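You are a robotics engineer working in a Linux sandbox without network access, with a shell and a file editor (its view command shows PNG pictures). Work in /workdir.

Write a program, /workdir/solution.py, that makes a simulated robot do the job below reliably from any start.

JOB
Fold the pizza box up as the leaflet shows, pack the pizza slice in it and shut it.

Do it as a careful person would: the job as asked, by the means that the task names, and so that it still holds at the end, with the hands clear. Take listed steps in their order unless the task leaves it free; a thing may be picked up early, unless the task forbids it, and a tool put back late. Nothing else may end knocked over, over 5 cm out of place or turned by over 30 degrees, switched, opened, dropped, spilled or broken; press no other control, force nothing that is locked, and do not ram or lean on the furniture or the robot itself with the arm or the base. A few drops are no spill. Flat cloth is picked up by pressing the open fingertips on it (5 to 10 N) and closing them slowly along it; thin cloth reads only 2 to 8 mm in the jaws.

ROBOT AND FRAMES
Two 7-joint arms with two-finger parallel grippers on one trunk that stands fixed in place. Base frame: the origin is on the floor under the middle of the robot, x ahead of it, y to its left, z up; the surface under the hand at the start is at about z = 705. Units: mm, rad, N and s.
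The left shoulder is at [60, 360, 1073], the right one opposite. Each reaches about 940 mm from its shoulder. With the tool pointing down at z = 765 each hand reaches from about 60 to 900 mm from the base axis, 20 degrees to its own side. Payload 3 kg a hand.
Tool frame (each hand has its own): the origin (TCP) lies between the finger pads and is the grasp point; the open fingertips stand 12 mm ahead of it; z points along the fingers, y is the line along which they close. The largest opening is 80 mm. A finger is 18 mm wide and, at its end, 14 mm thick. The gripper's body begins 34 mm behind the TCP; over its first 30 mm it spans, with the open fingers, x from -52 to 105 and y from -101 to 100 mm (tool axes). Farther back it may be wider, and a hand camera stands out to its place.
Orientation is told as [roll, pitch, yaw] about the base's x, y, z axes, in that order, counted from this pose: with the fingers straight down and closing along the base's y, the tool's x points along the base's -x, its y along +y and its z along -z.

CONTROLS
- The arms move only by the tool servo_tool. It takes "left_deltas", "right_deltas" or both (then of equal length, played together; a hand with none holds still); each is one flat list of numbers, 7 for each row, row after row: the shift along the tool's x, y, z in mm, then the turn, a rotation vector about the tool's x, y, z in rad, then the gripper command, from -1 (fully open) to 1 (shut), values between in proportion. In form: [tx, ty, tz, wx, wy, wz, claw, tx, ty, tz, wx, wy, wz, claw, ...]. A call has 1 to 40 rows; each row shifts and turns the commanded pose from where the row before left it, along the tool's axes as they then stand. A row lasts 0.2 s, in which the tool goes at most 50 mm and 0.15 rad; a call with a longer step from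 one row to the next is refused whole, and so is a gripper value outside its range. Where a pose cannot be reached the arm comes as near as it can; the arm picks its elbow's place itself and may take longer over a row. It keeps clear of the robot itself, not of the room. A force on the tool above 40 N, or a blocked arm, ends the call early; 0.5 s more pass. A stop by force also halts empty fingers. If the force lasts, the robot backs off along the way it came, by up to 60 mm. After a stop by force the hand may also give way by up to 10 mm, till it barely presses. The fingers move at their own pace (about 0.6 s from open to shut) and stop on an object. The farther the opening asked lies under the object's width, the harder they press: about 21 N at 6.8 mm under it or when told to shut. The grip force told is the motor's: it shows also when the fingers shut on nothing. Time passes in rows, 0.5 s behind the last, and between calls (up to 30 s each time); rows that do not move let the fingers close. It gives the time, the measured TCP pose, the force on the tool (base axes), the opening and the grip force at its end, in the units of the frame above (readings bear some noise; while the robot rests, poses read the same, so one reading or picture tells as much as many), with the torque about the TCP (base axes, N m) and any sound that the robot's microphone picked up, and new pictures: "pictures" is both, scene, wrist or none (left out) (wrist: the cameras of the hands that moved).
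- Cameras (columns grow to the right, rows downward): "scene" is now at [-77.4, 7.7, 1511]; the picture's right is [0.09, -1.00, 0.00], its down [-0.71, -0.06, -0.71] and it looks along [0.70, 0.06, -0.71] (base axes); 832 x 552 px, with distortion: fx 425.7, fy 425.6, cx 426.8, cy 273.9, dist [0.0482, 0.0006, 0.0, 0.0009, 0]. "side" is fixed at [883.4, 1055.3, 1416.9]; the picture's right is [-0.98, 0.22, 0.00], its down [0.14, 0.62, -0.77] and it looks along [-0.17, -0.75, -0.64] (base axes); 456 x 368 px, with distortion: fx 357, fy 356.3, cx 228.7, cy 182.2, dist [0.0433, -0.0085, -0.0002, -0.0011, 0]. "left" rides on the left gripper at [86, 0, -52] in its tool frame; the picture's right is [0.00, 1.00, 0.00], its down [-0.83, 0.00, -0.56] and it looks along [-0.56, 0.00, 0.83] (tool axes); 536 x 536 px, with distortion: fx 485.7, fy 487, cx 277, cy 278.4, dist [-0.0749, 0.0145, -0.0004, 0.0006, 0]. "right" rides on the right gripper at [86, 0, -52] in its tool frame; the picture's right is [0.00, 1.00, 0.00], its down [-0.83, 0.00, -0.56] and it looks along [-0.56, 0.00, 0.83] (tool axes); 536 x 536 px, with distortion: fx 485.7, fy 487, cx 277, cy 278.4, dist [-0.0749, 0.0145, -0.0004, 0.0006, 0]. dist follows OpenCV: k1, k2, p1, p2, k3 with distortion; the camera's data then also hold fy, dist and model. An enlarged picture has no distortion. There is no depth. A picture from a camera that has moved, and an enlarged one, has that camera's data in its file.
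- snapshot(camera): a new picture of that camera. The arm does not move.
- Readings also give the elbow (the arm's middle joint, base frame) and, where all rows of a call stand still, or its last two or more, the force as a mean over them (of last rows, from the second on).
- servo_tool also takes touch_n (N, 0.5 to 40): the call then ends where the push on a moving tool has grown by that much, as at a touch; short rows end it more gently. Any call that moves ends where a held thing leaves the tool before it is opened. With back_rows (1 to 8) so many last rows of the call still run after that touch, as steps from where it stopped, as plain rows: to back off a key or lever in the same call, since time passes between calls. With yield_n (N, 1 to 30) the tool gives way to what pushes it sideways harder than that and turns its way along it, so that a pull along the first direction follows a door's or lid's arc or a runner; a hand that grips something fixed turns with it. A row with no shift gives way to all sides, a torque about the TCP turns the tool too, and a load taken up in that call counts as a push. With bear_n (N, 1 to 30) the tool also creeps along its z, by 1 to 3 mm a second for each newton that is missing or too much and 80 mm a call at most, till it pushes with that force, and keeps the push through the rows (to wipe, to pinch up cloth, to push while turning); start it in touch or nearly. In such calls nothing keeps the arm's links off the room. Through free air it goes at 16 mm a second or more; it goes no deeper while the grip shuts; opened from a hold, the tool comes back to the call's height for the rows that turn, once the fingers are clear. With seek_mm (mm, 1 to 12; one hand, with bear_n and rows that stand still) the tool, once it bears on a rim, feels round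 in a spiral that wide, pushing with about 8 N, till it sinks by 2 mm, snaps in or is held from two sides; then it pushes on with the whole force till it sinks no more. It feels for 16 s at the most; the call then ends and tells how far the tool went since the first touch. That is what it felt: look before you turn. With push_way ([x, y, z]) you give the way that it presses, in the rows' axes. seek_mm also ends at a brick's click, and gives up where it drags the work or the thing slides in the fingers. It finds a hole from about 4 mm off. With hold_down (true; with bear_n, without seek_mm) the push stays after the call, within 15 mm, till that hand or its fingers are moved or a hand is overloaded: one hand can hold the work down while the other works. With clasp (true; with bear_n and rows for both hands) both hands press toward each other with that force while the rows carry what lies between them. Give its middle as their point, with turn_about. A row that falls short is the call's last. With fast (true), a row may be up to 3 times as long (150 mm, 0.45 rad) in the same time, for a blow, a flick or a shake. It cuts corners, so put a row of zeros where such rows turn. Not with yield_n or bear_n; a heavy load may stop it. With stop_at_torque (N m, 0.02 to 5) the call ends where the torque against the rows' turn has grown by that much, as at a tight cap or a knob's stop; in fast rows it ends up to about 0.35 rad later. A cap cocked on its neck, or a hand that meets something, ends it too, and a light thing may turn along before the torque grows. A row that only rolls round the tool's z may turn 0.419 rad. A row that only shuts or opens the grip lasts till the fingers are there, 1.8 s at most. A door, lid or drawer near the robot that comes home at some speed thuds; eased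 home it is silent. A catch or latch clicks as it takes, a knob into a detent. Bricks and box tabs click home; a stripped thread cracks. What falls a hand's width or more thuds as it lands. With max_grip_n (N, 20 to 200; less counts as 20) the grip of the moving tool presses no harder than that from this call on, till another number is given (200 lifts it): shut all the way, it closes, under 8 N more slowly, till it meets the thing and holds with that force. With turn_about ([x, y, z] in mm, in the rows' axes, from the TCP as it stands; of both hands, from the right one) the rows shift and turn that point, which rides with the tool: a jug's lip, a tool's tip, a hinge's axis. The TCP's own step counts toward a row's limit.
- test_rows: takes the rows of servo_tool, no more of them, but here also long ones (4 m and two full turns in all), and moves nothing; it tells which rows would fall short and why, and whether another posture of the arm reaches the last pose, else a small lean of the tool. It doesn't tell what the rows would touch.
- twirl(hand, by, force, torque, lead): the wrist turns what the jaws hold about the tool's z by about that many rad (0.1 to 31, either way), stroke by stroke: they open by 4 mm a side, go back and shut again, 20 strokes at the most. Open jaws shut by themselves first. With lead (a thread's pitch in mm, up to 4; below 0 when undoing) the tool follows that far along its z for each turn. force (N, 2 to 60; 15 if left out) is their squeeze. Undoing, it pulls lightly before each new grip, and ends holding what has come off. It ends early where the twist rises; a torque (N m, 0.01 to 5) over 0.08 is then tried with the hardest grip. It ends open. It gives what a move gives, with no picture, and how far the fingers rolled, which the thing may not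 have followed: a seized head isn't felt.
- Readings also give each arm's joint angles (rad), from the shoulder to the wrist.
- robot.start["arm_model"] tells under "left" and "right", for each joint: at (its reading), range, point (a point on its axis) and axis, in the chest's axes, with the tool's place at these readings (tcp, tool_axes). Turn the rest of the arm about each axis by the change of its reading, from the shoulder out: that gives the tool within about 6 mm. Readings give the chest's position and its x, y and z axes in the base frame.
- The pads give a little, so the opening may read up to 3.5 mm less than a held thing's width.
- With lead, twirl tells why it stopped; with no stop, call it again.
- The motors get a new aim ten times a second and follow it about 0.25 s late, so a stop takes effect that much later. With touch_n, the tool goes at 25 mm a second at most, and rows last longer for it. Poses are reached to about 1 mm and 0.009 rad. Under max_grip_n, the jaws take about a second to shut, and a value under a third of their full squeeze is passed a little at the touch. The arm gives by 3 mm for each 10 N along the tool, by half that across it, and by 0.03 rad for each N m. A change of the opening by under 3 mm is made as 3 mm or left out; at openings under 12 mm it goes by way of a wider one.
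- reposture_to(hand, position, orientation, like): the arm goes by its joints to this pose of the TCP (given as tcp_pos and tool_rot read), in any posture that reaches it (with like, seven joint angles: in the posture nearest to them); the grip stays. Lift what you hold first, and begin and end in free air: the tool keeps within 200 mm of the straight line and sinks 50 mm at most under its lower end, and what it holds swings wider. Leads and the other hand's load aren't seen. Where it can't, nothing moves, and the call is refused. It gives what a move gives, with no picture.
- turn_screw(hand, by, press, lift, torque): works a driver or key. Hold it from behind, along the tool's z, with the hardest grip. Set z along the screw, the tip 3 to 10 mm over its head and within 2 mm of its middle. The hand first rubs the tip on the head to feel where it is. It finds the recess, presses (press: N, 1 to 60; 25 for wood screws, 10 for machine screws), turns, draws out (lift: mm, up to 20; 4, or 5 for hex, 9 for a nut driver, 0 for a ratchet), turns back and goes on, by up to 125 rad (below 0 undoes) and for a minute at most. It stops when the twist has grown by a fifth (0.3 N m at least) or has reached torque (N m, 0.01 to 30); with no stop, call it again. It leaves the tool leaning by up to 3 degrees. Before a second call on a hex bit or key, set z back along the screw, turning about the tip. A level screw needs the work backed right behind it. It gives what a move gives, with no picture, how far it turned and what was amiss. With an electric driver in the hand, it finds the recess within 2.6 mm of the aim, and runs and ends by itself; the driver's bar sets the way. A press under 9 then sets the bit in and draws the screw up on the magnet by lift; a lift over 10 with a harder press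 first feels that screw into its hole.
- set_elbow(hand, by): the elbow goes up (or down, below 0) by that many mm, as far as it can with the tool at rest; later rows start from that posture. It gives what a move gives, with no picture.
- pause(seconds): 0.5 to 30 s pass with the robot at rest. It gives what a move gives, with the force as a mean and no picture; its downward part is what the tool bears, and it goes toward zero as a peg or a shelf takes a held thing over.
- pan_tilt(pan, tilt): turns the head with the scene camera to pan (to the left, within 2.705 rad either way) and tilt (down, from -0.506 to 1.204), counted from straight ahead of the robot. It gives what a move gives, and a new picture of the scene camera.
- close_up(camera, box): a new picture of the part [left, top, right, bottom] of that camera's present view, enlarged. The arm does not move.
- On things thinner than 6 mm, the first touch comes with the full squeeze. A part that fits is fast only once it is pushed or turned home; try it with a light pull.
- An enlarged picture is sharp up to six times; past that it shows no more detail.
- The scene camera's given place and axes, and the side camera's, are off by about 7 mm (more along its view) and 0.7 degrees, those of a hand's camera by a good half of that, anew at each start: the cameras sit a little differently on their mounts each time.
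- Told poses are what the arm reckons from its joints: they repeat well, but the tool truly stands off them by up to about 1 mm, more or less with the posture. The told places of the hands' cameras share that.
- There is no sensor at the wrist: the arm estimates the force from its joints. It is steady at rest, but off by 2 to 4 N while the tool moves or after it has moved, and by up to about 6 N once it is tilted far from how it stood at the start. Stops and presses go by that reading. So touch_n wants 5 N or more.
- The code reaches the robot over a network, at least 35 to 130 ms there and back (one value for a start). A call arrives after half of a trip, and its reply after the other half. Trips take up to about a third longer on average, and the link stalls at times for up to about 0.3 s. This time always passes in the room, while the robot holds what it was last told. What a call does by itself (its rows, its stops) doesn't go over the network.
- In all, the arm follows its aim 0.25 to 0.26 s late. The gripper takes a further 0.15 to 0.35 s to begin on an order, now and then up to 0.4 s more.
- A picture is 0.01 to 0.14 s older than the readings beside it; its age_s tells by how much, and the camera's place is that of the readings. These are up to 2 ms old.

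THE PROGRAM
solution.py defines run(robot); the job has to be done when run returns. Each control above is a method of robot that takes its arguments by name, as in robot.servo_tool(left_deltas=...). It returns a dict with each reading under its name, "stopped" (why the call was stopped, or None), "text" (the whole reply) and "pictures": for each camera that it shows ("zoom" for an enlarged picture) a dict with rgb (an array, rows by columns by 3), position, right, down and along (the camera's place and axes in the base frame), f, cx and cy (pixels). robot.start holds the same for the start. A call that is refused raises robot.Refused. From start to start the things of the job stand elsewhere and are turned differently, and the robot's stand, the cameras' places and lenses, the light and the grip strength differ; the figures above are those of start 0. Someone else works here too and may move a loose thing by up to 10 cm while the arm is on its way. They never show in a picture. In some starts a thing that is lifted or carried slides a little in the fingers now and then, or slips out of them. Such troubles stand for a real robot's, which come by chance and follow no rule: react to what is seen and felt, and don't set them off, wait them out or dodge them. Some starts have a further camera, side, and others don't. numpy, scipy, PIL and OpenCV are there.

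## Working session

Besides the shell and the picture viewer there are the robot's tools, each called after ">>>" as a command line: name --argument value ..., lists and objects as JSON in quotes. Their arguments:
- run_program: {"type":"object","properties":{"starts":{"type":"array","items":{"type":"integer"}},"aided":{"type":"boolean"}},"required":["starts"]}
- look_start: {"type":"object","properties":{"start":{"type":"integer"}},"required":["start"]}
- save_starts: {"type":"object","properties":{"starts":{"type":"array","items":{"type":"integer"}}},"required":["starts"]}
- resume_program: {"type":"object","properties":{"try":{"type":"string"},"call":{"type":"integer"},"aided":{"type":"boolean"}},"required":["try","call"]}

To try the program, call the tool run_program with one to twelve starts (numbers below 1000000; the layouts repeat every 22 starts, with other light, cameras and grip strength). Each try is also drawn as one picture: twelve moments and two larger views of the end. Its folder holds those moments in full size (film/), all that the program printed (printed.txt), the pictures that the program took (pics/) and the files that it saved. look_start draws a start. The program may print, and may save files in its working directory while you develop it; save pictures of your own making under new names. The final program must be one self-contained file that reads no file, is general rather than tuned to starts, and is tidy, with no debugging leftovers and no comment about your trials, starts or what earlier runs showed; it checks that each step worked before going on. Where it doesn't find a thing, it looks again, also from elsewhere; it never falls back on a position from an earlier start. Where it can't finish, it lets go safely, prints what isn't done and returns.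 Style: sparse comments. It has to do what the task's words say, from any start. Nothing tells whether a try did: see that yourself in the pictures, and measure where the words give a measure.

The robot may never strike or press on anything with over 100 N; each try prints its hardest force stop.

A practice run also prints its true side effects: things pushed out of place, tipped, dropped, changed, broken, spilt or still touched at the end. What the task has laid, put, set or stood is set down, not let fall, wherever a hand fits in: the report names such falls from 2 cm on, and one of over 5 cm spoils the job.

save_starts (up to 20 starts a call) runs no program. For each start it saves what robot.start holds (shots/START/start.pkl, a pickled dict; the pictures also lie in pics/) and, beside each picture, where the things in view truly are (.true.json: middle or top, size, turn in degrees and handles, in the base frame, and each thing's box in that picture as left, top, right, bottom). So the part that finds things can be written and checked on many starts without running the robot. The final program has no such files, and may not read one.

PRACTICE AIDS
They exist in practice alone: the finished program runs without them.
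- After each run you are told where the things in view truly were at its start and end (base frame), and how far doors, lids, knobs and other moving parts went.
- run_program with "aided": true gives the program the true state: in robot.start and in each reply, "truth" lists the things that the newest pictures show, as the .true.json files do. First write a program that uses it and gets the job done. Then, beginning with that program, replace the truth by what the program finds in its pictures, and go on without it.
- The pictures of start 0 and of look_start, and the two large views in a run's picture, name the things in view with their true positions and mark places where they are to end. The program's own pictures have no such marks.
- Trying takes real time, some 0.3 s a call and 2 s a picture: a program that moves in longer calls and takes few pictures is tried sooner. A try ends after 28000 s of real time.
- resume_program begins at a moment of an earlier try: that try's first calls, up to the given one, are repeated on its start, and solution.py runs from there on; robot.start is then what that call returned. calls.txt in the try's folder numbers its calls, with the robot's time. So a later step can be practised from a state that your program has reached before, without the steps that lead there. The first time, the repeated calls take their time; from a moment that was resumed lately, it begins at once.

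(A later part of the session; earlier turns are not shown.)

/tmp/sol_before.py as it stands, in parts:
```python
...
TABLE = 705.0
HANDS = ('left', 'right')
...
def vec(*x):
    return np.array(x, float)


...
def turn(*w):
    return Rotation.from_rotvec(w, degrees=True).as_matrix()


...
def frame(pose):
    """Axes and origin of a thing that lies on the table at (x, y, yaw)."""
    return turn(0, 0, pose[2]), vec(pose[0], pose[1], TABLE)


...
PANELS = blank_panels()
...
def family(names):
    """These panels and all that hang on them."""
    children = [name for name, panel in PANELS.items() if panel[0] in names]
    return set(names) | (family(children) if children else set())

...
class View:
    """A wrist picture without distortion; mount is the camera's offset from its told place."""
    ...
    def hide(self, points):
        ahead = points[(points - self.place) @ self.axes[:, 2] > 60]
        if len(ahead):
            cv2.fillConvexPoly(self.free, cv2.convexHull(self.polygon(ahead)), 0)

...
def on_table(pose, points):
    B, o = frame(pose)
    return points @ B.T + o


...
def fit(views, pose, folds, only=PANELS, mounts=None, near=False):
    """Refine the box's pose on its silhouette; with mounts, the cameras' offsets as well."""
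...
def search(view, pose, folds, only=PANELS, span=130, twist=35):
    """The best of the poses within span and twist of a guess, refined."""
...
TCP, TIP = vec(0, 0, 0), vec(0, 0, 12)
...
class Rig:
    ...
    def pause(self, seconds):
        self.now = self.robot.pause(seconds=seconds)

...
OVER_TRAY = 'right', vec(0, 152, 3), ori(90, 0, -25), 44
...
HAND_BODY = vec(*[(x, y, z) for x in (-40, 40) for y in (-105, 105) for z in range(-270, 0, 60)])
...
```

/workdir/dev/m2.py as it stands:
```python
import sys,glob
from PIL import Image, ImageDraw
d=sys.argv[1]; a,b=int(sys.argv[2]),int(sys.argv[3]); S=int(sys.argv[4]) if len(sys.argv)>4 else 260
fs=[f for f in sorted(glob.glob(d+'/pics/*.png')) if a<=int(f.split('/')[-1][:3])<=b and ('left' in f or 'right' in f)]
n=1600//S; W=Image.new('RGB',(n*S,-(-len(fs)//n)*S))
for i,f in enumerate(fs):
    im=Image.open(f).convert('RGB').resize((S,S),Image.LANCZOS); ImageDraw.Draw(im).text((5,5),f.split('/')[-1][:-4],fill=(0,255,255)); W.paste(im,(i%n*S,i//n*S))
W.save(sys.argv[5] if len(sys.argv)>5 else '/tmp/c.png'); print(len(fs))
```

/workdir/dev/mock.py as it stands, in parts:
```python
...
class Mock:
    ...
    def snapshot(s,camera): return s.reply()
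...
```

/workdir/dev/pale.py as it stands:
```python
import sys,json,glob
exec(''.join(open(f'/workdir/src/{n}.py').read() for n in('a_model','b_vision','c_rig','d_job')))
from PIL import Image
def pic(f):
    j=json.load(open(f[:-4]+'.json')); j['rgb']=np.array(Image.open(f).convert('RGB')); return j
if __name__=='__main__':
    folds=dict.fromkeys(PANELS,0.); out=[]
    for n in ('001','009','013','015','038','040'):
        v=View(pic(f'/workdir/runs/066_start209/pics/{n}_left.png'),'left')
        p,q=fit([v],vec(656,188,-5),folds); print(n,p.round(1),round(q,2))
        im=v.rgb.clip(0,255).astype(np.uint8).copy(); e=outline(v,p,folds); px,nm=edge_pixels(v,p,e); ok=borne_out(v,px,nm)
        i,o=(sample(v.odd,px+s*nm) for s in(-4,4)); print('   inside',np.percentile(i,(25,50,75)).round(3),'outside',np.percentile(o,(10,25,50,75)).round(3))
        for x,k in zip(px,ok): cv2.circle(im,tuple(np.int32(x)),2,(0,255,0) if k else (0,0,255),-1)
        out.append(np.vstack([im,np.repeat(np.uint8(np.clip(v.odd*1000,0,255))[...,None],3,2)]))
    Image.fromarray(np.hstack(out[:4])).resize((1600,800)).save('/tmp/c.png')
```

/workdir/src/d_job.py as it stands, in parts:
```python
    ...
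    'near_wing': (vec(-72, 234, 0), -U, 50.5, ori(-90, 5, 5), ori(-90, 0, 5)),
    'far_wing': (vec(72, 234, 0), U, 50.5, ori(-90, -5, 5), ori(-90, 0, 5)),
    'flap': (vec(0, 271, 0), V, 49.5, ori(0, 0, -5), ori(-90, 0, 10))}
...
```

View /tmp/c.png

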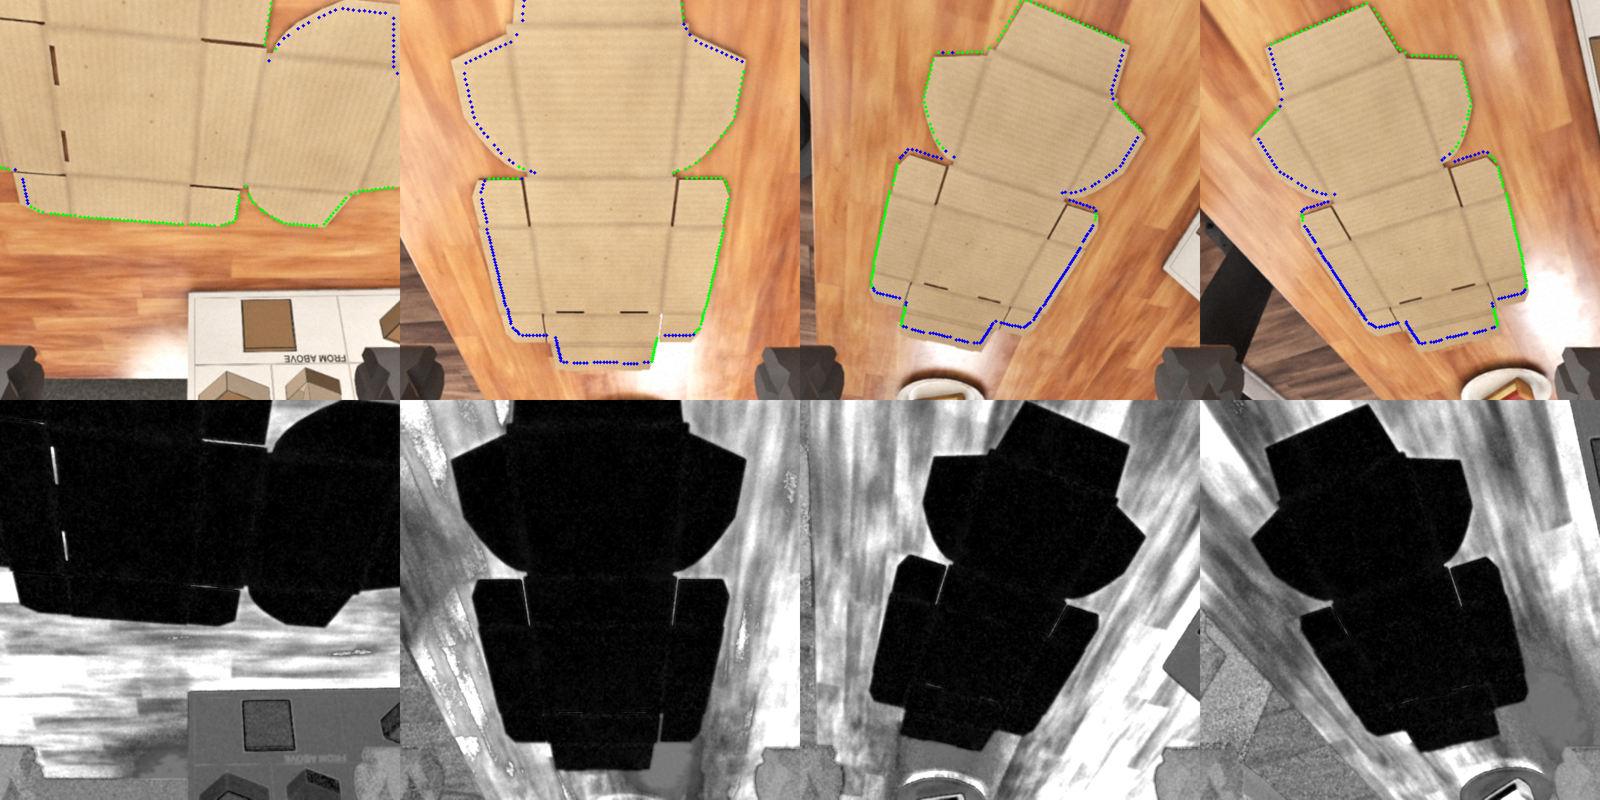

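```bash
cd /workdir && python3 - <<'E'
import glob,re,numpy as np
from numpy import array
M={}
for f in sorted(glob.glob('runs/0[456]*/states.txt')):
    L=open(f).read().strip().split('\n')
    for l in L:
        try: st=eval(l[l.index('{'):],dict(array=array,np=np))
        except Exception as e: continue
        if st['mounts']['left'].any(): M[f.split('_start')[1].split('/')[0]]=np.r_[st['mounts']['left'],st['mounts']['right']]
A=np.array(list(M.values())).reshape(-1,6); print(len(A)); print('sd',A.std(0).round(2)); print('max',abs(A).max(0).round(2)); print(np.sort(A[:,2]).round(1))
E
cat > dev/cal.py <<'E'
exec(open('/workdir/dev/pale.py').read().split("if __name__")[0])
def calviews(run):
    fs=[f for f in sorted(glob.glob(run+'/pics/*.png')) if ('left' in f or 'right' in f) and '/000' not in f]
    H=[f.split('_')[-1][0] for f in fs]; i=''.join(H).index('lllrrr')
    return [View(pic(f),f.split('_')[-1][:-4]) for f in fs[i:i+6]]
if __name__=='__main__':
  for s in sys.argv[1:]:
    run='/workdir/runs/'+s; V_=calviews(run); folds=dict.fromkeys(PANELS,0.)
    v=V_[2]; g=v.axes[:,2]; m=v.place+g*(TABLE-v.place[2])/g[2]; yaw=np.degrees(np.arctan2(v.axes[1,0],v.axes[0,0]))
    p0=vec(*(m-turn(0,0,yaw)@vec(0,90,0))[:2],yaw)
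    M={h:np.zeros(6) for h in HANDS}; p,q=fit(V_,p0,folds,PANELS,M); print(s,p.round(1),round(q,2),M['left'].round(1),M['right'].round(1))
    p,q=fit(V_,p,folds,PANELS,M); print('   again ',p.round(1),round(q,2),M['left'].round(1),M['right'].round(1))
E
python3 dev/cal.py $(cd runs; ls -d 066*)
```

```text
48
sd [2.55 1.93 4.38 0.23 0.25 0.29]
max [ 7.04  4.19 15.13  0.62  0.67  0.77]
[-15.1  -6.9  -6.9  -5.   -5.   -4.2  -4.1  -3.6  -3.   -2.6  -2.2  -2.1
  -2.1  -2.   -1.8  -1.7  -1.5  -1.4  -1.3  -1.1  -1.1  -0.3  -0.2   0.4
   0.4   0.5   1.    1.1   1.2   1.4   1.5   1.5   1.5   1.9   2.    2.7
   4.2   4.3   4.9   4.9   4.9   5.    5.4   5.8   5.9   7.    8.5   8.7]
066_start200 [561.  173.6   2.2] 0.99 [ 1.9  0.7 -1.4 -0.2  0.3 -0.2] [-2.9 -0.8  0.3 -0.1  0.3 -0.5]
   again  [561.  173.6   2.2] 1.0 [ 1.9  0.7 -1.4 -0.2  0.3 -0.2] [-2.9 -0.8  0.3 -0.1  0.3 -0.5]
066_start201 [541.6 204.1  -2.7] 0.92 [ 1.4 -3.5 -2.9 -0.1  0.4 -0.2] [-0.9 -3.   7.4 -0.3  0.2 -0.5]
   again  [541.6 204.1  -2.7] 0.91 [ 1.4 -3.5 -2.9 -0.1  0.4 -0.2] [-0.8 -3.1  7.3 -0.3  0.2 -0.5]
066_start202 [525.3 183.6  -1. ] 1.0 [-2.  -1.8  1.6  0.1 -0.2  0.5] [-0.3  1.3  0.6 -0.3 -0.4  0.1]
   again  [525.3 183.5  -1. ] 1.0 [-2.  -1.8  1.6  0.1 -0.2  0.5] [-0.3  1.2  0.5 -0.3 -0.4  0.1]
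066_start203 [521.9 224.7  -2. ] 0.99 [-0.7  1.7  6.6 -0.2  0.1 -0.3] [-0.4  4.1  2.3 -0.2  0.1  0.2]
   again  [521.9 224.7  -2. ] 0.98 [-0.7  1.7  6.6 -0.2  0.1 -0.3] [-0.4  4.1  2.3 -0.2  0.1  0.2]
066_start204 [617.2 160.2  -1.7] 0.93 [-1.2 -3.3  2.9  0.2 -0.   0.2] [-1.7  0.1 -0.3  0.2 -0.3 -0.1]
   again  [617.2 160.2  -1.7] 0.93 [-1.2 -3.3  2.9  0.2 -0.   0.2] [-1.6  0.2 -0.4  0.2 -0.3 -0.1]
066_start205 [ 5.509e+02  1.741e+02 -2.000e-01] 0.96 [ 1.4  0.7 -0.6 -0.6  0.4 -0.6] [ 1.9  1.4  9.  -0.3 -0.1 -0.1]
   again  [ 5.510e+02  1.741e+02 -2.000e-01] 0.96 [ 1.3  0.6 -0.6 -0.6  0.4 -0.6] [ 2.   1.5  8.9 -0.3 -0.1 -0.1]
066_start206 [5.282e+02 1.805e+02 3.000e-01] 0.99 [ 0.7 -0.1  5.5  0.2  0.2 -0.5] [ 1.4  2.5  0.3 -0.1  0.3 -0.2]
   again  [5.282e+02 1.805e+02 3.000e-01] 0.99 [ 0.8 -0.1  5.5  0.2  0.2 -0.5] [ 1.4  2.5  0.2 -0.1  0.3 -0.2]
066_start207 [ 5.463e+02  1.722e+02 -3.000e-01] 0.94 [ 3.1 -1.6 -1.1 -0.7 -0.3 -0.2] [ 1.3 -1.2  2.8 -0.1 -0.2 -0.3]
   again  [ 5.462e+02  1.722e+02 -4.000e-01] 0.97 [ 3.3 -1.5 -1.1 -0.7 -0.3 -0.2] [ 1.3 -1.8  2.6 -0.2 -0.2 -0.2]
066_start208 [526.4 235.3  -9.2] 1.0 [ 3.6 -2.8  0.4 -0.3 -0.1  0.1] [-2.6  0.5  1.6  0.2  0.1  0.5]
   again  [526.4 235.3  -9.2] 1.0 [ 3.6 -2.8  0.4 -0.3 -0.1  0.1] [-2.6  0.4  1.6  0.2  0.1  0.5]
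066_start209 [ 5.445e+02  1.749e+02 -5.000e-01] 1.0 [ 0.3 -2.7 13.   0.4  0.4 -0.7] [-0.9  1.5 -0.  -0.   0.3  0.1]
   again  [ 5.446e+02  1.749e+02 -5.000e-01] 1.0 [ 0.3 -2.8 13.   0.4  0.4 -0.7] [-0.9  1.5 -0.1 -0.   0.3  0.1]
066_start210 [524.1 242.1 -11.3] 1.0 [-1.2 -2.5 -1.1 -0.2  0.3 -0.2] [-2.3 -2.1 -8.6 -0.2  0.2  0.2]
   again  [524.2 242.1 -11.3] 1.0 [-1.2 -2.5 -1.1 -0.3  0.3 -0.2] [-2.4 -2.1 -8.7 -0.2  0.2  0.2]
066_start211 [534.5 181.5   0.7] 1.0 [ 3.4 -1.3  2.7  0.2 -0.1  0.5] [ 3.4  2.1 -3.3 -0.1  0.  -0.2]
   again  [534.5 181.5   0.7] 1.0 [ 3.5 -1.2  2.6  0.2 -0.1  0.5] [ 3.5  2.2 -3.4 -0.1 -0.  -0.2]
```

```bash
cd /workdir && python3 - <<'E'
import glob
for s in (209,210,207):
    d=f'runs/066_start{s}'
    C=[l.split() for l in open(d+'/calls.txt')]; P=[f.split('/')[-1][:-4] for f in sorted(glob.glob(d+'/pics/*.png')) if '/000' not in f]
    sn=[c for c in C if c[-1]=='snapshot']
    print(s,' '.join(f'{c[0]}:{p[:5]}' for c,p in zip(sn,P)))
E
awk 'NR>=196 && NR<=232' runs/066_start209/calls.txt | tr '\n' ';'; python3 dev/m2.py runs/066_start209 200 250 530 /tmp/c.png
```

```text
209 1:001_l 3:003_r 8:009_l 11:013_l 13:015_l 20:024_l 22:027_l 24:029_l 31:038_l 33:040_l 35:043_l 37:045_l 51:063_l 53:066_l 55:068_l 59:073_l 61:076_l 65:081_l 67:083_r 69:086_r 71:088_r 75:093_l 90:111_l 100:124_l 115:142_l 124:153_l 163:200_r 179:217_r 186:225_r 196:236_r 206:247_r 237:280_l 239:282_l 246:290_l 248:292_l 254:298_l 267:312_l 275:320_l 286:332_l 293:340_l 307:354_l 315:363_l 326:374_l 335:384_l 342:392_l 346:396_r 349:399_r 351:401_r 386:437_r 388:439_r 412:464_l 420:472_r 426:478_l 446:499_l
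210 1:001_l 3:003_r 5:006_l 18:023_l 34:044_l 38:049_l 40:052_l 44:057_l 46:059_r 48:062_r 50:065_r 54:070_l 90:112_l 99:124_l 118:146_l 127:157_l 166:204_r 181:220_r 188:228_r 224:267_l 226:269_l 233:276_l 235:278_l 241:285_l 255:300_l 263:308_l 275:321_l 282:329_l 298:346_l 305:353_l 316:365_l 324:373_l 330:379_l 339:389_l 346:397_l 350:401_r 352:403_r 354:405_r 384:436_r 386:438_r 415:468_l 423:476_r 429:482_l 451:505_l
207 1:001_l 3:003_r 7:008_l 21:026_l 25:031_l 27:034_l 31:039_l 33:041_r 35:044_r 37:046_r 41:051_l 57:072_l 66:084_l 84:105_l 93:117_l 132:165_r 147:182_r 154:190_r 186:225_l 188:227_l 195:235_l 197:237_l 203:243_l 218:259_l 225:267_l 236:279_l 243:286_l 258:302_l 265:310_l 282:328_l 288:334_l 297:344_l 304:352_l 308:356_r 310:358_r 312:360_r 341:390_l 349:398_r 355:404_l 376:427_l
196 459.5 s snapshot;197 461.1 s servo_tool;198 463.3 s servo_tool;199 465.4 s servo_tool;200 467.8 s servo_tool;201 469.5 s servo_tool;202 476.6 s servo_tool;203 485.2 s pause;204 488.5 s servo_tool;205 490.7 s servo_tool;206 490.7 s snapshot;207 493.5 s servo_tool;208 498.5 s servo_tool;209 499.6 s servo_tool;210 507.0 s servo_tool;211 515.5 s pause;212 517.1 s servo_tool;213 518.8 s servo_tool;214 521.4 s servo_tool;215 522.6 s servo_tool;216 525.2 s servo_tool;217 526.7 s servo_tool;218 528.3 s servo_tool;219 529.6 s servo_tool;220 530.7 s servo_tool;221 533.7 s servo_tool;222 536.6 s servo_tool;223 537.4 s servo_tool;224 540.2 s servo_tool;225 541.9 s servo_tool;226 545.3 s servo_tool;227 547.9 s servo_tool;228 552.0 s servo_tool;229 553.2 s servo_tool;230 555.4 s servo_tool;231 556.5 s servo_tool;232 558.0 s servo_tool;5
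```

View /tmp/c.png

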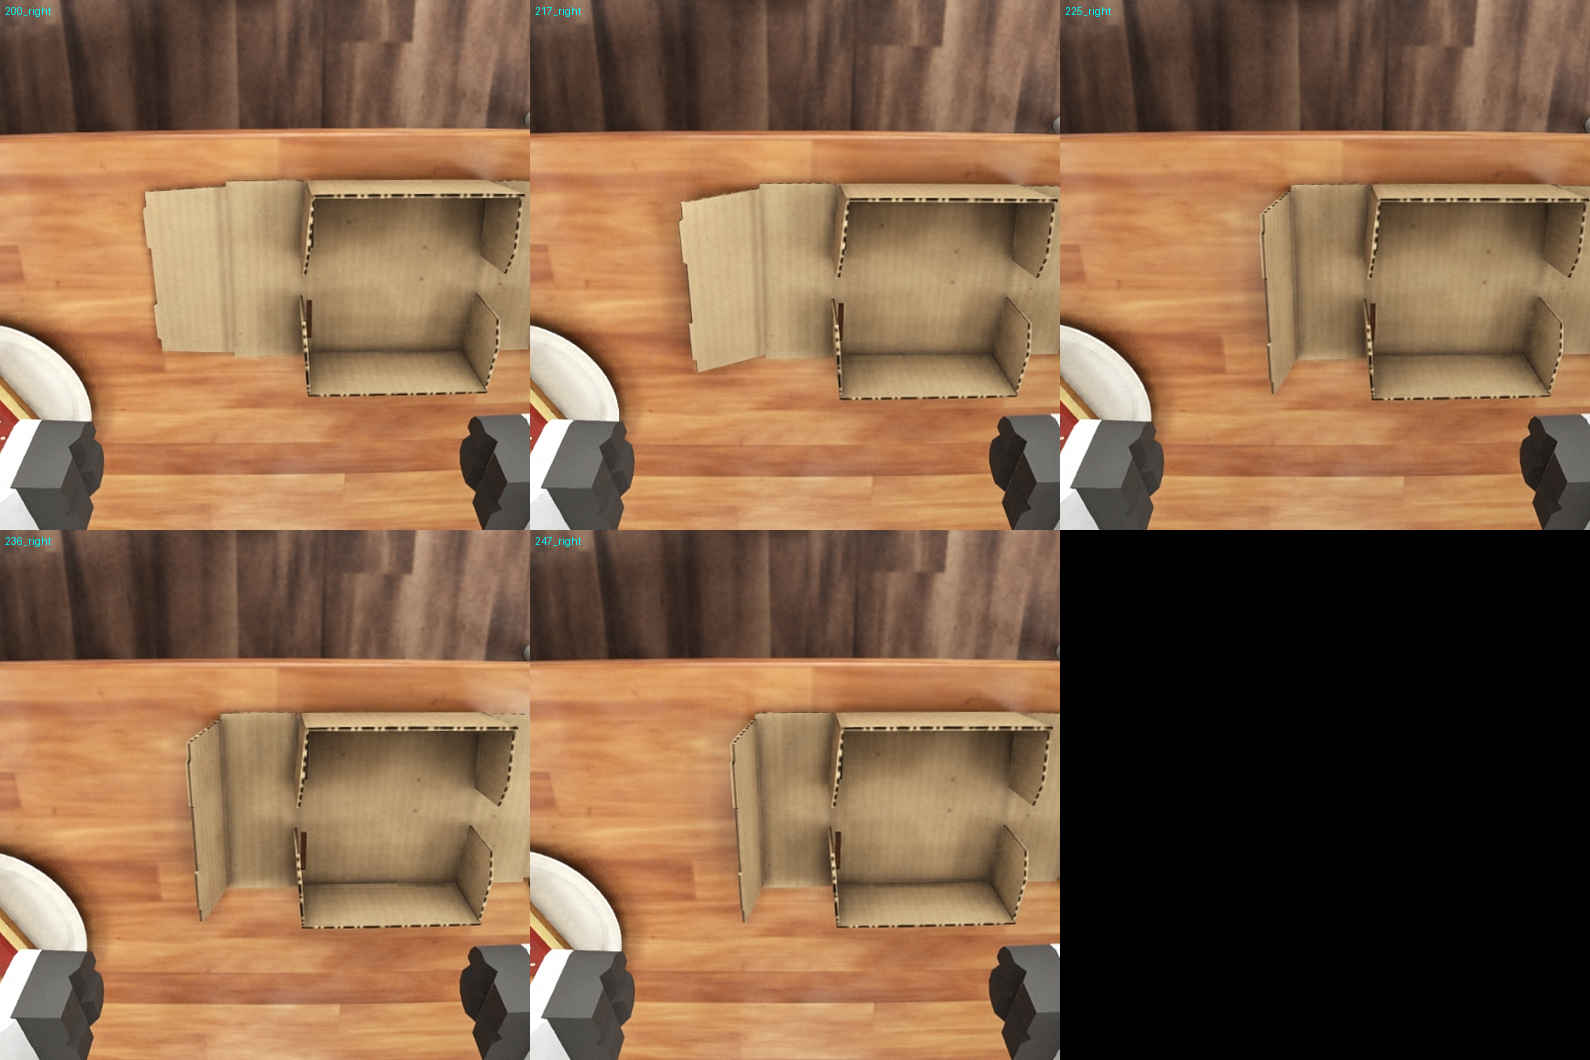

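```bash
cd /workdir && awk 'NR>=184 && NR<=196' runs/066_start209/calls.txt | tr '\n' ';'; echo; cat > dev/holdf.py <<'E'
import re,glob,sys,numpy as np
for run in sorted(glob.glob('/workdir/runs/'+sys.argv[1])):
    try: B=open(run+'/log.txt').read().split('\n\n')
    except: continue
    T=open(run+'/trace.txt').read().split('\n'); step=None; S={}
    for l in T:
        if l.startswith('STEP'): step=int(l.split()[1])
        elif l[:1].isdigit():
            n=int(l.split()[0]); b=B[n-1]
            for h in('left','right'):
                m=re.search(h+r'_contact_force: (\[.*?\])',b)
                if m: S.setdefault((step,h[0]),[]).append(np.linalg.norm(eval(m.group(1))))
    print(run[-12:],' '.join(f'{k[0]}{k[1]}:{max(v):.0f}' for k,v in S.items() if max(v)>27))
E
python3 dev/holdf.py '063*'; python3 dev/holdf.py '053*'; grep -A34 'STEP 8' runs/063_start165/trace.txt | cut -c1-170 | tail -20
```

```text
184 436.3 s servo_tool;185 438.6 s servo_tool;186 438.6 s snapshot;187 440.6 s servo_tool;188 445.0 s servo_tool;189 446.4 s servo_tool;190 449.0 s servo_tool;191 450.1 s servo_tool;192 453.5 s servo_tool;193 454.6 s servo_tool;194 456.1 s servo_tool;195 459.5 s servo_tool;196 459.5 s snapshot;
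/063_start10 1r:29 2r:28 3r:27 9r:29
063_start155 1r:27 9r:28
063_start156 2r:27 9r:29 11r:27
063_start158 2r:28 9r:29
063_start165 2r:27 9r:28
063_start168 9r:29
063_start169 1r:27 3r:27 9r:28
063_start170 1r:27 9r:29
063_start172 1r:27 2r:28 9r:28
063_start173 3r:27 9r:28
063_start175 1r:27 2r:28 3r:27 9r:30
s/063_start8 9r:30 10r:27 11r:27
/053_start10 1r:28 2r:28
053_start117 1r:28 2r:28 3r:27 9r:29
/053_start13 1r:27 2r:28 9r:29
/053_start31 2r:27 3r:28 9r:28
/053_start44 2r:27 9r:30
s/053_start5 1r:29 3r:29 9r:29
/053_start56 2r:28 9r:28
/053_start61 1r:27 2r:29 9r:33 10r:28 11r:28
s/053_start7 2r:28 9r:29
s/053_start8 2r:29
139 349.2 serv pry<stand_up r tip -0.1,-177.1,56.3 F -2.6,-7.7,5.5 g 0.0 18.1N inner=17 top=45 @547.9,187.0,-0.0 
140 351.1 serv pry<stand_up r tip 0.3,-163.9,58.5 F 0.6,-3.9,0.6 g 0.0 17.7N top=60 @547.9,187.0,-0.0 
141 353.6 serv pry<stand_up r tip -1.3,-228.4,33.1 F 0.8,-1.9,-1.5 g 0.0 18.1N inner=4 top=28 @547.9,187.0,-0.0 
142 355.9 serv swing<go r tip -80.1,-96.4,290.5 F 1.6,-0.2,-2.1 g 80.0 0.0N @547.8,187.0,-0.0 
143  snap view<view @547.8,187.0,-0.0 
  SEE top=34/32 (-1.3,0.1,-0.1 q1.0)
144 358.5 serv swing<push r tip -0.5,-229.7,77.7 F -1.0,-0.4,-2.9 g 16.1 0.0N @547.9,187.0,-0.0 
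145 360.3 serv push<stand_up r tip -1.3,-221.3,19.2 F 0.3,-0.5,-0.9 g 0.5 0.0N @547.9,187.0,-0.0 
146 367.5 serv push<stand_up r tip -1.6,-118.1,33.4 F -0.6,-1.6,3.1 g 0.5 0.0N inner=13 top=124 @547.9,187.0,-0.0 
147 376.1 paus pause<push @547.9,187.0,-0.0 
148 379.5 serv push<stand_up r tip -1.4,-200.7,42.9 F -0.5,0.3,0.1 g 0.5 0.0N inner=5 top=74 @547.9,187.0,-0.0 
149 382.4 serv swing<go r tip -78.6,-96.0,290.1 F -0.1,0.7,-0.8 g 79.4 0.0N @547.8,187.0,-0.0 
150  snap view<view @547.8,187.0,-0.0 
  SEE  (-1.5,0.8,-0.1 q0.9)
151 384.6 serv swing<pinch r tip -0.8,-146.6,98.0 F -1.0,-0.5,-0.2 g 60.1 0.1N @547.9,187.0,-0.0 
152 388.4 serv pinch<raise_front r tip -0.7,-144.5,43.4 F 0.6,2.9,-1.2 g 3.2 20.5N inner=7 top=70 @547.9,187.0,-0.0 
153 389.6 serv pinch<raise_front r tip -0.7,-144.4,43.5 F 0.5,3.0,-1.2 g 3.2 19.9N @547.9,187.0,-0.0 
154 397.0 serv raise_front<g r tip -0.1,-58.3,101.3 F 2.2,-2.3,0.0 g 2.9 19.9N inner=-3 top=29 front=88 near_front=89 far_front=89 far_back=88 far=87 @548.9,186.7,0.1 
155 405.6 paus pause<raise_front @548.9,186.7,0.1 
156 407.2 serv raise_front<g r tip -0.6,-96.7,91.4 F 2.0,0.9,1.1 g 2.9 19.2N inner=3 top=59 front=49 near_front=86 far_front=85 @548.1,186.6,-0.1 
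```

```bash
cd /workdir && for r in runs/063* runs/053*; do echo "$r: $(sed -n '/STEP 14/,/STEP 15/p' $r/trace.txt | grep -E 'press<hold|bear<bear_down' | tail -2 | sed -E 's/^[0-9]+ [0-9.]+ serv [a-z_<]+ r tip//; s/g [0-9.]+ .*//' | tr '\n' '|') $(sed -n '/STEP 14/,/STEP 15/p' $r/trace.txt | grep -m1 WATCH) $(sed -n '/STEP 13/,/STEP 14/p' $r/trace.txt | grep SEE | tail -1)"; done
```

```text
runs/063_start10:  86.0,-66.1,67.5 F -0.7,1.3,0.6 | 86.3,-65.6,65.6 F -0.5,-1.3,17.0 |   WATCH 0.4,1.1,-0.2   SEE flap=69/69 (-2.2,1.8,-0.2 q1.0)
runs/063_start155:  85.2,-66.1,66.9 F -0.3,-0.9,-0.6 | 86.2,-65.0,65.1 F -4.9,-2.1,18.1 |   WATCH -0.3,1.4,0.3   SEE flap=69/67 (-1.6,2.8,0.2 q1.0)
runs/063_start156:  86.7,-67.2,67.8 F -1.2,-0.9,-1.1 | 86.9,-66.7,65.1 F -2.5,-1.2,18.2 |   WATCH -0.4,1.0,-0.3   SEE flap=69/68 (-2.7,3.0,-0.5 q1.0)
runs/063_start158:  86.4,-65.9,67.0 F -0.4,0.4,-0.6 | 87.0,-65.3,64.9 F -3.6,-1.0,17.8 |   WATCH -0.4,2.5,-0.1   SEE flap=69/68 (-2.0,3.1,-0.2 q1.0)
runs/063_start165:  86.1,-65.7,67.3 F -1.8,-1.1,1.0 | 86.2,-65.6,66.2 F -1.8,-1.9,18.5 |   WATCH 0.7,1.6,0.1   SEE flap=69/68 (-1.5,1.6,-0.2 q1.0)
runs/063_start168:  85.0,-64.9,66.9 F 0.7,0.0,-0.5 | 85.7,-64.3,65.2 F -1.9,-0.1,18.7 |   WATCH 0.2,2.4,0.2   SEE flap=69/67 (-0.8,1.6,-0.1 q1.0)
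runs/063_start169:  85.9,-65.4,67.0 F 0.2,-2.1,-0.4 | 86.3,-65.0,65.5 F -0.4,-2.1,19.4 |   WATCH -0.8,2.0,0.3   SEE flap=69/67 (-2.7,2.7,0.2 q1.0)
runs/063_start170:  86.3,-65.4,67.2 F 1.5,-0.3,3.0 | 86.8,-65.0,65.5 F -0.4,-0.7,17.8 |   WATCH 1.0,-0.5,0.0   SEE flap=69/67 (-1.8,1.3,-0.4 q1.0)
runs/063_start172:  86.4,-65.6,66.9 F 1.0,-0.3,0.6 | 86.9,-65.0,64.7 F -1.8,-0.4,18.1 |   WATCH -0.2,-0.6,-0.3   SEE flap=69/68 (-2.3,2.1,-0.4 q1.0)
runs/063_start173:  85.9,-65.9,66.3 F -2.4,-2.2,0.8 | 86.4,-65.2,65.1 F -6.1,-1.9,19.0 |   WATCH -0.2,0.2,-0.1   SEE flap=69/68 (-1.4,1.0,-0.2 q1.0)
runs/063_start175:  86.6,-66.6,67.2 F 1.0,0.6,0.8 | 87.2,-65.8,65.0 F -2.5,0.0,18.4 |   WATCH 0.2,0.6,0.6   SEE flap=69/68 (-0.8,1.9,0.2 q1.0)
runs/063_start8:  86.0,-65.5,66.7 F -2.2,-0.4,0.3 | 86.2,-65.1,65.3 F -3.2,-1.1,17.7 |   WATCH -0.8,0.9,-0.4   SEE flap=69/68 (-3.5,2.0,-0.6 q1.0)
runs/053_start10:   
runs/053_start117:  86.2,-65.6,67.2 F 1.0,-0.7,0.4 | 86.6,-64.8,64.6 F -3.0,-2.0,18.7 |   WATCH 0.7,1.9,0.4   SEE flap=69/68 (-0.9,2.1,0.3 q1.0)
runs/053_start13:  86.0,-66.5,66.6 F -1.9,-0.5,0.8 | 86.8,-66.1,65.2 F -4.9,0.2,17.5 |   WATCH -0.0,1.5,-0.0   SEE flap=69/67 (-2.3,2.8,-0.3 q1.0)
runs/053_start31:  85.5,-65.9,66.1 F 0.1,0.1,-1.0 | 86.3,-66.0,64.4 F -0.7,0.5,19.0 |   WATCH -0.8,3.2,0.3   SEE flap=69/67 (-2.4,2.8,-0.1 q1.0)
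runs/053_start44:  85.4,-66.1,66.3 F 1.1,-1.5,-1.2 | 85.9,-66.0,65.1 F -0.9,-1.7,18.0 |   WATCH -0.2,3.0,-0.3   SEE flap=69/68 (-1.8,2.0,-0.1 q1.0)
runs/053_start5:  86.2,-65.5,67.1 F -1.1,0.9,2.5 | 86.6,-64.8,65.5 F -4.2,-1.6,18.2 |   WATCH 0.1,-1.5,-0.3   SEE flap=69/68 (-1.1,0.5,-0.1 q1.0)
runs/053_start56:  86.1,-65.8,66.9 F 0.2,0.3,0.1 | 85.7,-64.4,65.6 F -1.1,0.6,18.9 |   WATCH 0.8,1.6,0.4   SEE flap=69/68 (-1.1,2.2,0.2 q1.0)
runs/053_start61:  86.1,-66.1,66.8 F -1.0,-3.8,-0.5 | 86.3,-66.1,65.2 F -5.4,-3.8,18.8 |   WATCH -0.0,0.8,-0.3   SEE flap=69/68 (-2.9,2.8,-0.5 q1.0)
runs/053_start7:  86.1,-65.6,67.0 F 1.1,1.9,2.1 | 86.4,-65.8,65.6 F -0.4,2.2,18.1 |   WATCH -0.6,2.0,0.3   SEE flap=69/68 (-1.8,3.4,0.2 q1.0)
runs/053_start8:   
```

```bash
cd /workdir && cat > dev/replay.py <<'E'
exec(open('/workdir/dev/cal.py').read().split("if __name__")[0])
import re
def mounts_of(run):
    V_=calviews(run); folds=dict.fromkeys(PANELS,0.)
    v=V_[2]; g=v.axes[:,2]; m=v.place+g*(TABLE-v.place[2])/g[2]; yaw=np.degrees(np.arctan2(v.axes[1,0],v.axes[0,0]))
    M={h:np.zeros(6) for h in HANDS}; fit(V_,vec(*(m-turn(0,0,yaw)@vec(0,90,0))[:2],yaw),folds,PANELS,M); return M
def kind(v):
    yaw=np.degrees(np.arctan2(v.axes[1,0],v.axes[0,0])); return 'B' if abs(yaw)<30 else 'S'
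def aimed(v,vv,side):
    g=v.axes[:,2]; m=v.place+g*(TABLE-v.place[2])/g[2]; yaw=np.degrees(np.arctan2(v.axes[1,0],v.axes[0,0]))-90*side
    return vec(*(m-turn(0,0,yaw)@vec(0,vv,0))[:2],yaw)
def off(a,p): return np.r_[frame(p)[0].T[:2,:2]@(a-p)[:2],a[2]-p[2]]
def held(v,spot,pose):
    B,o=frame(pose); _,point,R,_=spot; v.hide(o+B@(point+4*Z-R@TIP)+HAND_BODY@(B@R).T)
if __name__=='__main__':
  for s in range(200,212):
    run=f'/workdir/runs/066_start{s}'; M=mounts_of(run)
    fs=[f for f in sorted(glob.glob(run+'/pics/*_left.png')) if '/000' not in f]; Vs=[View(pic(f),'left',M['left']) for f in fs]
    K=''.join(map(kind,Vs)); i=K.index('BBBBBBSS')+6
    folds=dict.fromkeys(PANELS,0.); folds.update(near=89,far=89,near_front=90,far_front=90,front=90,top=90,inner=90,near_back=89,far_back=89)
    p0=fit([Vs[i-6]],aimed(Vs[i-6],240,0),folds,near=False)[0]; out=[]; p=p0
    for j,spot,ch,uns in((i-1,OVER_TRAY,dict(near_wing=95,far_wing=95),['far_wing']),(i,OVER_TRAY,dict(flap=33),[]),(i+1,OVER_TRAY,dict(flap=69),['flap'])):
        folds.update(ch); held(Vs[j],spot,p); p,q=fit([Vs[j]],p,folds,sorted(set(PANELS)-family(uns)),near=True); out.append(f'{off(p,p0).round(1)} q{q:.2f}')
    print(s,fs[i+1][-12:-9],p0.round(1),*out,' at wall:',(frame(p0)[0].T@(on_table(p,vec(39,-70,0))-on_table(p0,vec(39,-70,0))))[:2].round(1))
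E
python3 dev/replay.py; for k in 10 15; do echo step $k; for r in runs/063* runs/053*; do sed -n "/STEP $k/,/STEP $((k+1))/p" $r/trace.txt | grep -E 'SEE|WATCH' | tr -s ' ' | tr '\n' ' '; echo; done; done
```

```text
step 10
 SEE (0.2,0.4,-0.1 q1.0)  WATCH 0.4,0.6,-0.1  SEE (0.2,0.4,-0.1 q1.0)  SEE (0.1,2.5,-0.1 q1.0)  WATCH -0.0,2.2,-0.2 
 SEE (-0.5,0.5,0.2 q1.0)  WATCH -0.5,0.6,0.3  SEE (-0.1,0.9,0.2 q1.0)  SEE (0.2,2.9,0.1 q1.0)  WATCH 0.1,2.4,0.3 
 SEE (-0.7,0.3,-0.2 q1.0)  WATCH -0.6,0.3,-0.2  SEE (-0.5,0.1,-0.3 q1.0)  SEE (-1.8,2.5,-0.3 q1.0)  WATCH -1.8,1.8,-0.5 
 SEE (-0.2,1.8,-0.1 q1.0)  WATCH -0.3,1.8,-0.1  SEE (-0.1,1.2,-0.1 q1.0)  SEE (-0.5,3.3,-0.1 q1.0)  WATCH -1.0,2.8,-0.3 
 SEE (0.6,0.4,0.1 q1.0)  WATCH 0.5,0.6,0.1  SEE (0.6,0.0,0.1 q1.0)  SEE (0.7,1.6,0.1 q1.0)  WATCH 0.5,1.5,0.0 
 SEE (0.0,0.7,-0.1 q1.0)  WATCH 0.1,1.2,-0.2  SEE (0.6,0.8,-0.1 q1.0)  SEE (-0.2,2.3,-0.1 q1.0)  WATCH -0.1,1.9,-0.1 
 SEE (-0.2,0.6,0.4 q1.0)  WATCH -0.2,0.7,0.4  SEE (-0.3,0.4,0.3 q1.0)  SEE (0.4,1.5,0.3 q1.0)  WATCH 0.7,1.7,0.3 
 SEE (0.2,0.1,-0.4 q1.0)  WATCH 0.1,0.0,-0.4  SEE (0.1,0.2,-0.3 q1.0)  SEE (-0.8,1.8,-0.4 q1.0)  WATCH -0.8,1.7,-0.4 
 SEE (0.0,-0.4,-0.3 q0.9)  WATCH 0.0,-0.2,-0.3  SEE (-0.0,-0.2,-0.4 q0.9)  SEE (-0.9,1.5,-0.4 q0.9)  WATCH -1.4,1.0,-0.4 
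 SEE (0.2,-0.2,0.0 q1.0)  WATCH 0.3,-0.0,0.0  SEE (-0.0,-0.2,-0.1 q0.9)  SEE (-0.4,1.4,-0.2 q1.0)  WATCH -0.2,1.1,-0.2 
 SEE (0.5,-0.0,0.5 q1.0)  WATCH 0.8,0.2,0.6  SEE (0.1,0.1,0.4 q1.0)  SEE (1.3,1.9,0.4 q1.0)  WATCH 1.1,1.8,0.3 
 SEE (-1.5,0.7,-0.7 q0.9)  WATCH -0.4,1.1,-0.6  SEE (-0.6,0.1,-0.6 q1.0)  SEE (-3.0,4.3,-0.6 q1.0)  WATCH -2.8,2.1,-0.7 

 SEE (-0.0,1.3,0.2 q1.0)  WATCH 0.3,1.0,0.2  SEE (0.2,0.5,0.2 q1.0)  SEE (0.8,3.0,0.1 q1.0)  WATCH 1.1,2.8,0.2 
 SEE (-0.2,0.9,0.1 q1.0)  WATCH -0.1,0.8,0.1  SEE (0.0,0.7,0.1 q1.0)  SEE (-0.0,2.6,0.1 q1.0)  WATCH -0.1,2.1,0.0 
 SEE (-1.1,0.7,0.1 q1.0)  WATCH -1.1,0.8,0.1  SEE (-0.8,1.1,0.0 q1.0)  SEE (-0.8,2.9,-0.1 q1.0)  WATCH -1.0,2.4,-0.1 
 SEE (-0.3,0.4,-0.1 q1.0)  WATCH -0.3,-0.2,-0.2  SEE (-0.5,-0.5,-0.3 q1.0)  SEE (-0.7,2.0,-0.3 q1.0)  WATCH -1.2,1.8,-0.4 
 SEE (-0.4,-1.3,-0.4 q1.0)  WATCH -0.2,-0.9,-0.4  SEE (-0.3,-1.7,-0.4 q1.0)  SEE (-1.2,1.4,-0.4 q1.0)  WATCH -1.2,0.9,-0.4 
 SEE (0.3,0.4,0.2 q1.0)  WATCH 0.3,0.4,0.2  SEE (0.5,0.1,0.3 q1.0)  SEE (1.0,1.9,0.4 q1.0)  WATCH 0.9,1.6,0.2 
 SEE (-0.1,0.1,-0.3 q1.0)  WATCH 0.1,0.6,-0.2  SEE (-0.1,0.2,-0.2 q1.0)  SEE (-1.3,2.7,-0.3 q0.9)  WATCH -2.1,1.7,-0.5 
 SEE (-0.7,1.1,0.4 q1.0)  WATCH -0.5,1.4,0.4  SEE (-0.3,1.3,0.4 q0.9)  SEE (0.5,4.4,0.4 q1.0)  WATCH 0.4,2.5,0.2 

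step 15
 SEE (-1.1,0.2,0.2 q1.0)  WATCH 0.5,-0.3,0.1  SEE (-0.8,0.1,0.2 q1.0) 
 SEE (-1.0,-1.1,0.4 q1.0)  WATCH -0.2,0.8,0.3  SEE (-0.9,-1.1,0.4 q1.0) 
 SEE (-2.4,-0.1,-0.0 q1.0)  WATCH -0.4,0.8,0.0  SEE (-2.5,0.0,0.1 q1.0) 
 SEE (-1.0,-0.6,-0.2 q1.0)  WATCH 0.5,1.7,0.6  SEE (-1.5,-1.0,-0.2 q1.0) 
 SEE (-0.7,0.6,0.1 q1.0)  WATCH 1.0,0.1,0.5  SEE (-0.8,0.3,0.1 q1.0) 
 SEE (-1.6,-0.1,0.1 q1.0)  WATCH -0.3,0.6,-0.1  SEE (-1.8,-0.2,0.1 q1.0) 
 SEE (-1.1,-0.2,0.5 q1.0)  WATCH -0.4,0.7,0.6  SEE (-0.9,-0.5,0.5 q1.0) 
 SEE (-0.9,-1.7,0.2 q1.0)  WATCH 0.2,-0.1,-0.2  SEE (-1.3,-1.6,0.1 q1.0) 
 SEE (-1.7,0.4,-0.1 q1.0)  WATCH -0.7,0.3,-0.4  SEE (-1.5,0.4,-0.1 q0.9) 
 SEE (-1.0,-0.6,0.1 q1.0)  WATCH -0.6,-0.2,-0.8  SEE (-1.3,-0.4,0.1 q1.0) 
 SEE (-0.9,-1.3,0.5 q1.0)  WATCH 0.1,-0.2,0.5  SEE (-0.6,-1.4,0.3 q1.0) 
 SEE (-3.6,-1.7,-0.3 q1.0)  WATCH -1.1,0.1,-0.6  SEE (-5.2,-1.3,-0.4 q1.0) 

 SEE (-0.9,-1.1,0.0 q1.0)  WATCH -0.1,0.9,-0.1  SEE (-1.2,-1.2,0.0 q1.0)  SEE (-1.1,-1.2,0.0 q1.0)  SEE (-1.0,-1.5,0.0 q1.0)  WATCH -0.9,0.8,-0.5  SEE (-1.4,-1.9,0.0 q1.0) 
 SEE (-1.5,-1.6,0.2 q1.0)  WATCH -0.7,0.4,-0.5  SEE (-1.4,-1.6,0.2 q1.0) 
 SEE (-2.7,-2.3,-0.1 q1.0)  WATCH -1.0,0.4,0.3  SEE (-2.8,-2.4,-0.0 q1.0) 
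 SEE (-2.6,-0.4,-0.1 q0.9)  SEE (-0.3,-0.4,0.2 q0.8)  SEE (-1.4,-0.4,0.1 q0.8)  WATCH -0.2,0.6,-0.1  SEE (-1.5,-0.7,0.1 q0.9) 
 SEE (-1.6,-1.3,-0.1 q1.0)  WATCH -0.9,0.9,0.2  SEE (-1.5,-1.7,-0.0 q1.0) 
 SEE (-0.3,-0.5,0.5 q1.0)  WATCH 0.5,-1.3,0.3  SEE (-0.5,-0.6,0.5 q1.0)  SEE (-0.6,-0.3,0.6 q0.9)  SEE (-0.4,-0.4,0.6 q1.0)  WATCH 0.1,-0.6,0.4  SEE (-0.3,-0.6,0.5 q1.0) 
 SEE (-1.3,-0.5,-0.2 q1.0)  WATCH -0.5,0.1,-0.7  SEE (-1.4,-0.4,-0.1 q1.0) 
 SEE (-0.3,0.3,0.4 q1.0)  WATCH -1.1,1.5,-0.3  SEE (-0.5,-0.2,0.4 q1.0) 
Traceback (most recent call last):
  File "/workdir/dev/replay.py", line 1, in <module>
    exec(open('/workdir/dev/cal.py').read().split("if __name__")[0])
    ~~~~^^^^^^^^^^^^^^^^^^^^^^^^^^^^^^^^^^^^^^^^^^^^^^^^^^^^^^^^^^^^
  File "<string>", line 1
    exec(open('/workdir/dev/pale.py').read().split("
                                                   ^
SyntaxError: unterminated string literal (detected at line 1)
```

```bash
cd /workdir && sed -i '1s/.*/exec(open("\/workdir\/dev\/pale.py").read().split("if __"+"name")[0])/' dev/cal.py && sed -i '1s/.*/exec(open("\/workdir\/dev\/cal.py").read().split("if __"+"name")[0])/' dev/replay.py && python3 dev/replay.py
```

```text
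200 314 [585.4  82.6   5.2] [2.1 1.2 0.2] q0.95 [ 0.1  1.2 -0.2] q1.00 [1.4 1.9 0.1] q1.00  at wall: [1.5 2. ]
201 320 [575.5 105.5   5.4] [2.3 2.5 0.2] q0.95 [-0.2  1.4 -0.2] q1.00 [1.1 2.6 0.1] q1.00  at wall: [1.3 2.7]
202 313 [558.5  78.2   4.3] [ 2.4  1.6 -0.1] q0.95 [ 0.6 -1.3 -0.5] q1.00 [ 0.7 -0.3 -0.4] q1.00  at wall: [ 0.3 -0.5]
203 307 [565.9 132.7   5.1] [ 1.7  0.8 -0.4] q0.97 [-1.1 -0.1 -0.9] q1.00 [ 0.4  0.6 -0.4] q1.00  at wall: [-0.1  0.3]
204 312 [639.5  68.3   4.6] [3.5 1.1 0. ] q0.93 [ 2.5 -0.9 -0.1] q1.00 [ 2.3  0.  -0.1] q1.00  at wall: [ 2.2 -0. ]
205 312 [580.7  84.7   5.2] [ 3.   0.3 -0. ] q0.96 [ 0.5 -1.1 -0.4] q1.00 [ 1.9  0.3 -0. ] q1.00  at wall: [1.9 0.3]
206 313 [560.5  78.3   5.1] [2.8 1.3 0.4] q0.92 [ 0.4 -0.9  0.1] q1.00 [1.3 0.9 0.3] q1.00  at wall: [1.7 1.1]
207 310 [584.1  85.1   5. ] [ 3.   1.3 -0.4] q0.92 [ 0.1  0.  -0.9] q1.00 [ 1.   1.1 -0.6] q1.00  at wall: [0.3 0.7]
208 314 [559.1 139.6   4.8] [2.4 1.4 0.1] q0.93 [-0.9 -2.4 -0.2] q1.00 [ 0.5 -1.  -0.2] q1.00  at wall: [ 0.3 -1.1]
209 076 [730.4  43.8  16. ] [0. 0. 0.] q0.01 [ 0.1 -0.1 -0.1] q0.11 [ 0.2  1.4 -0.9] q0.01  at wall: [-1.   0.7]
210 353 [560.  143.8   5. ] [2.8 2.2 0.2] q0.96 [-0.9  1.5 -0.5] q1.00 [ 0.6  3.1 -0. ] q1.00  at wall: [0.5 3.1]
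211 313 [558.5  76.4   4.7] [3.5 1.2 0. ] q0.95 [ 0.5 -0.8 -0.6] q1.00 [ 2.1  0.5 -0.2] q1.00  at wall: [1.8 0.3]
```

```bash
cd /workdir && cat > solution.py <<'E'
def run(robot):
    print(robot.start['text'])
    robot.snapshot(camera='side'); robot.snapshot(camera='scene')
    print(robot.pause(seconds=1)['text'])
E
```

```text
(no output)
```

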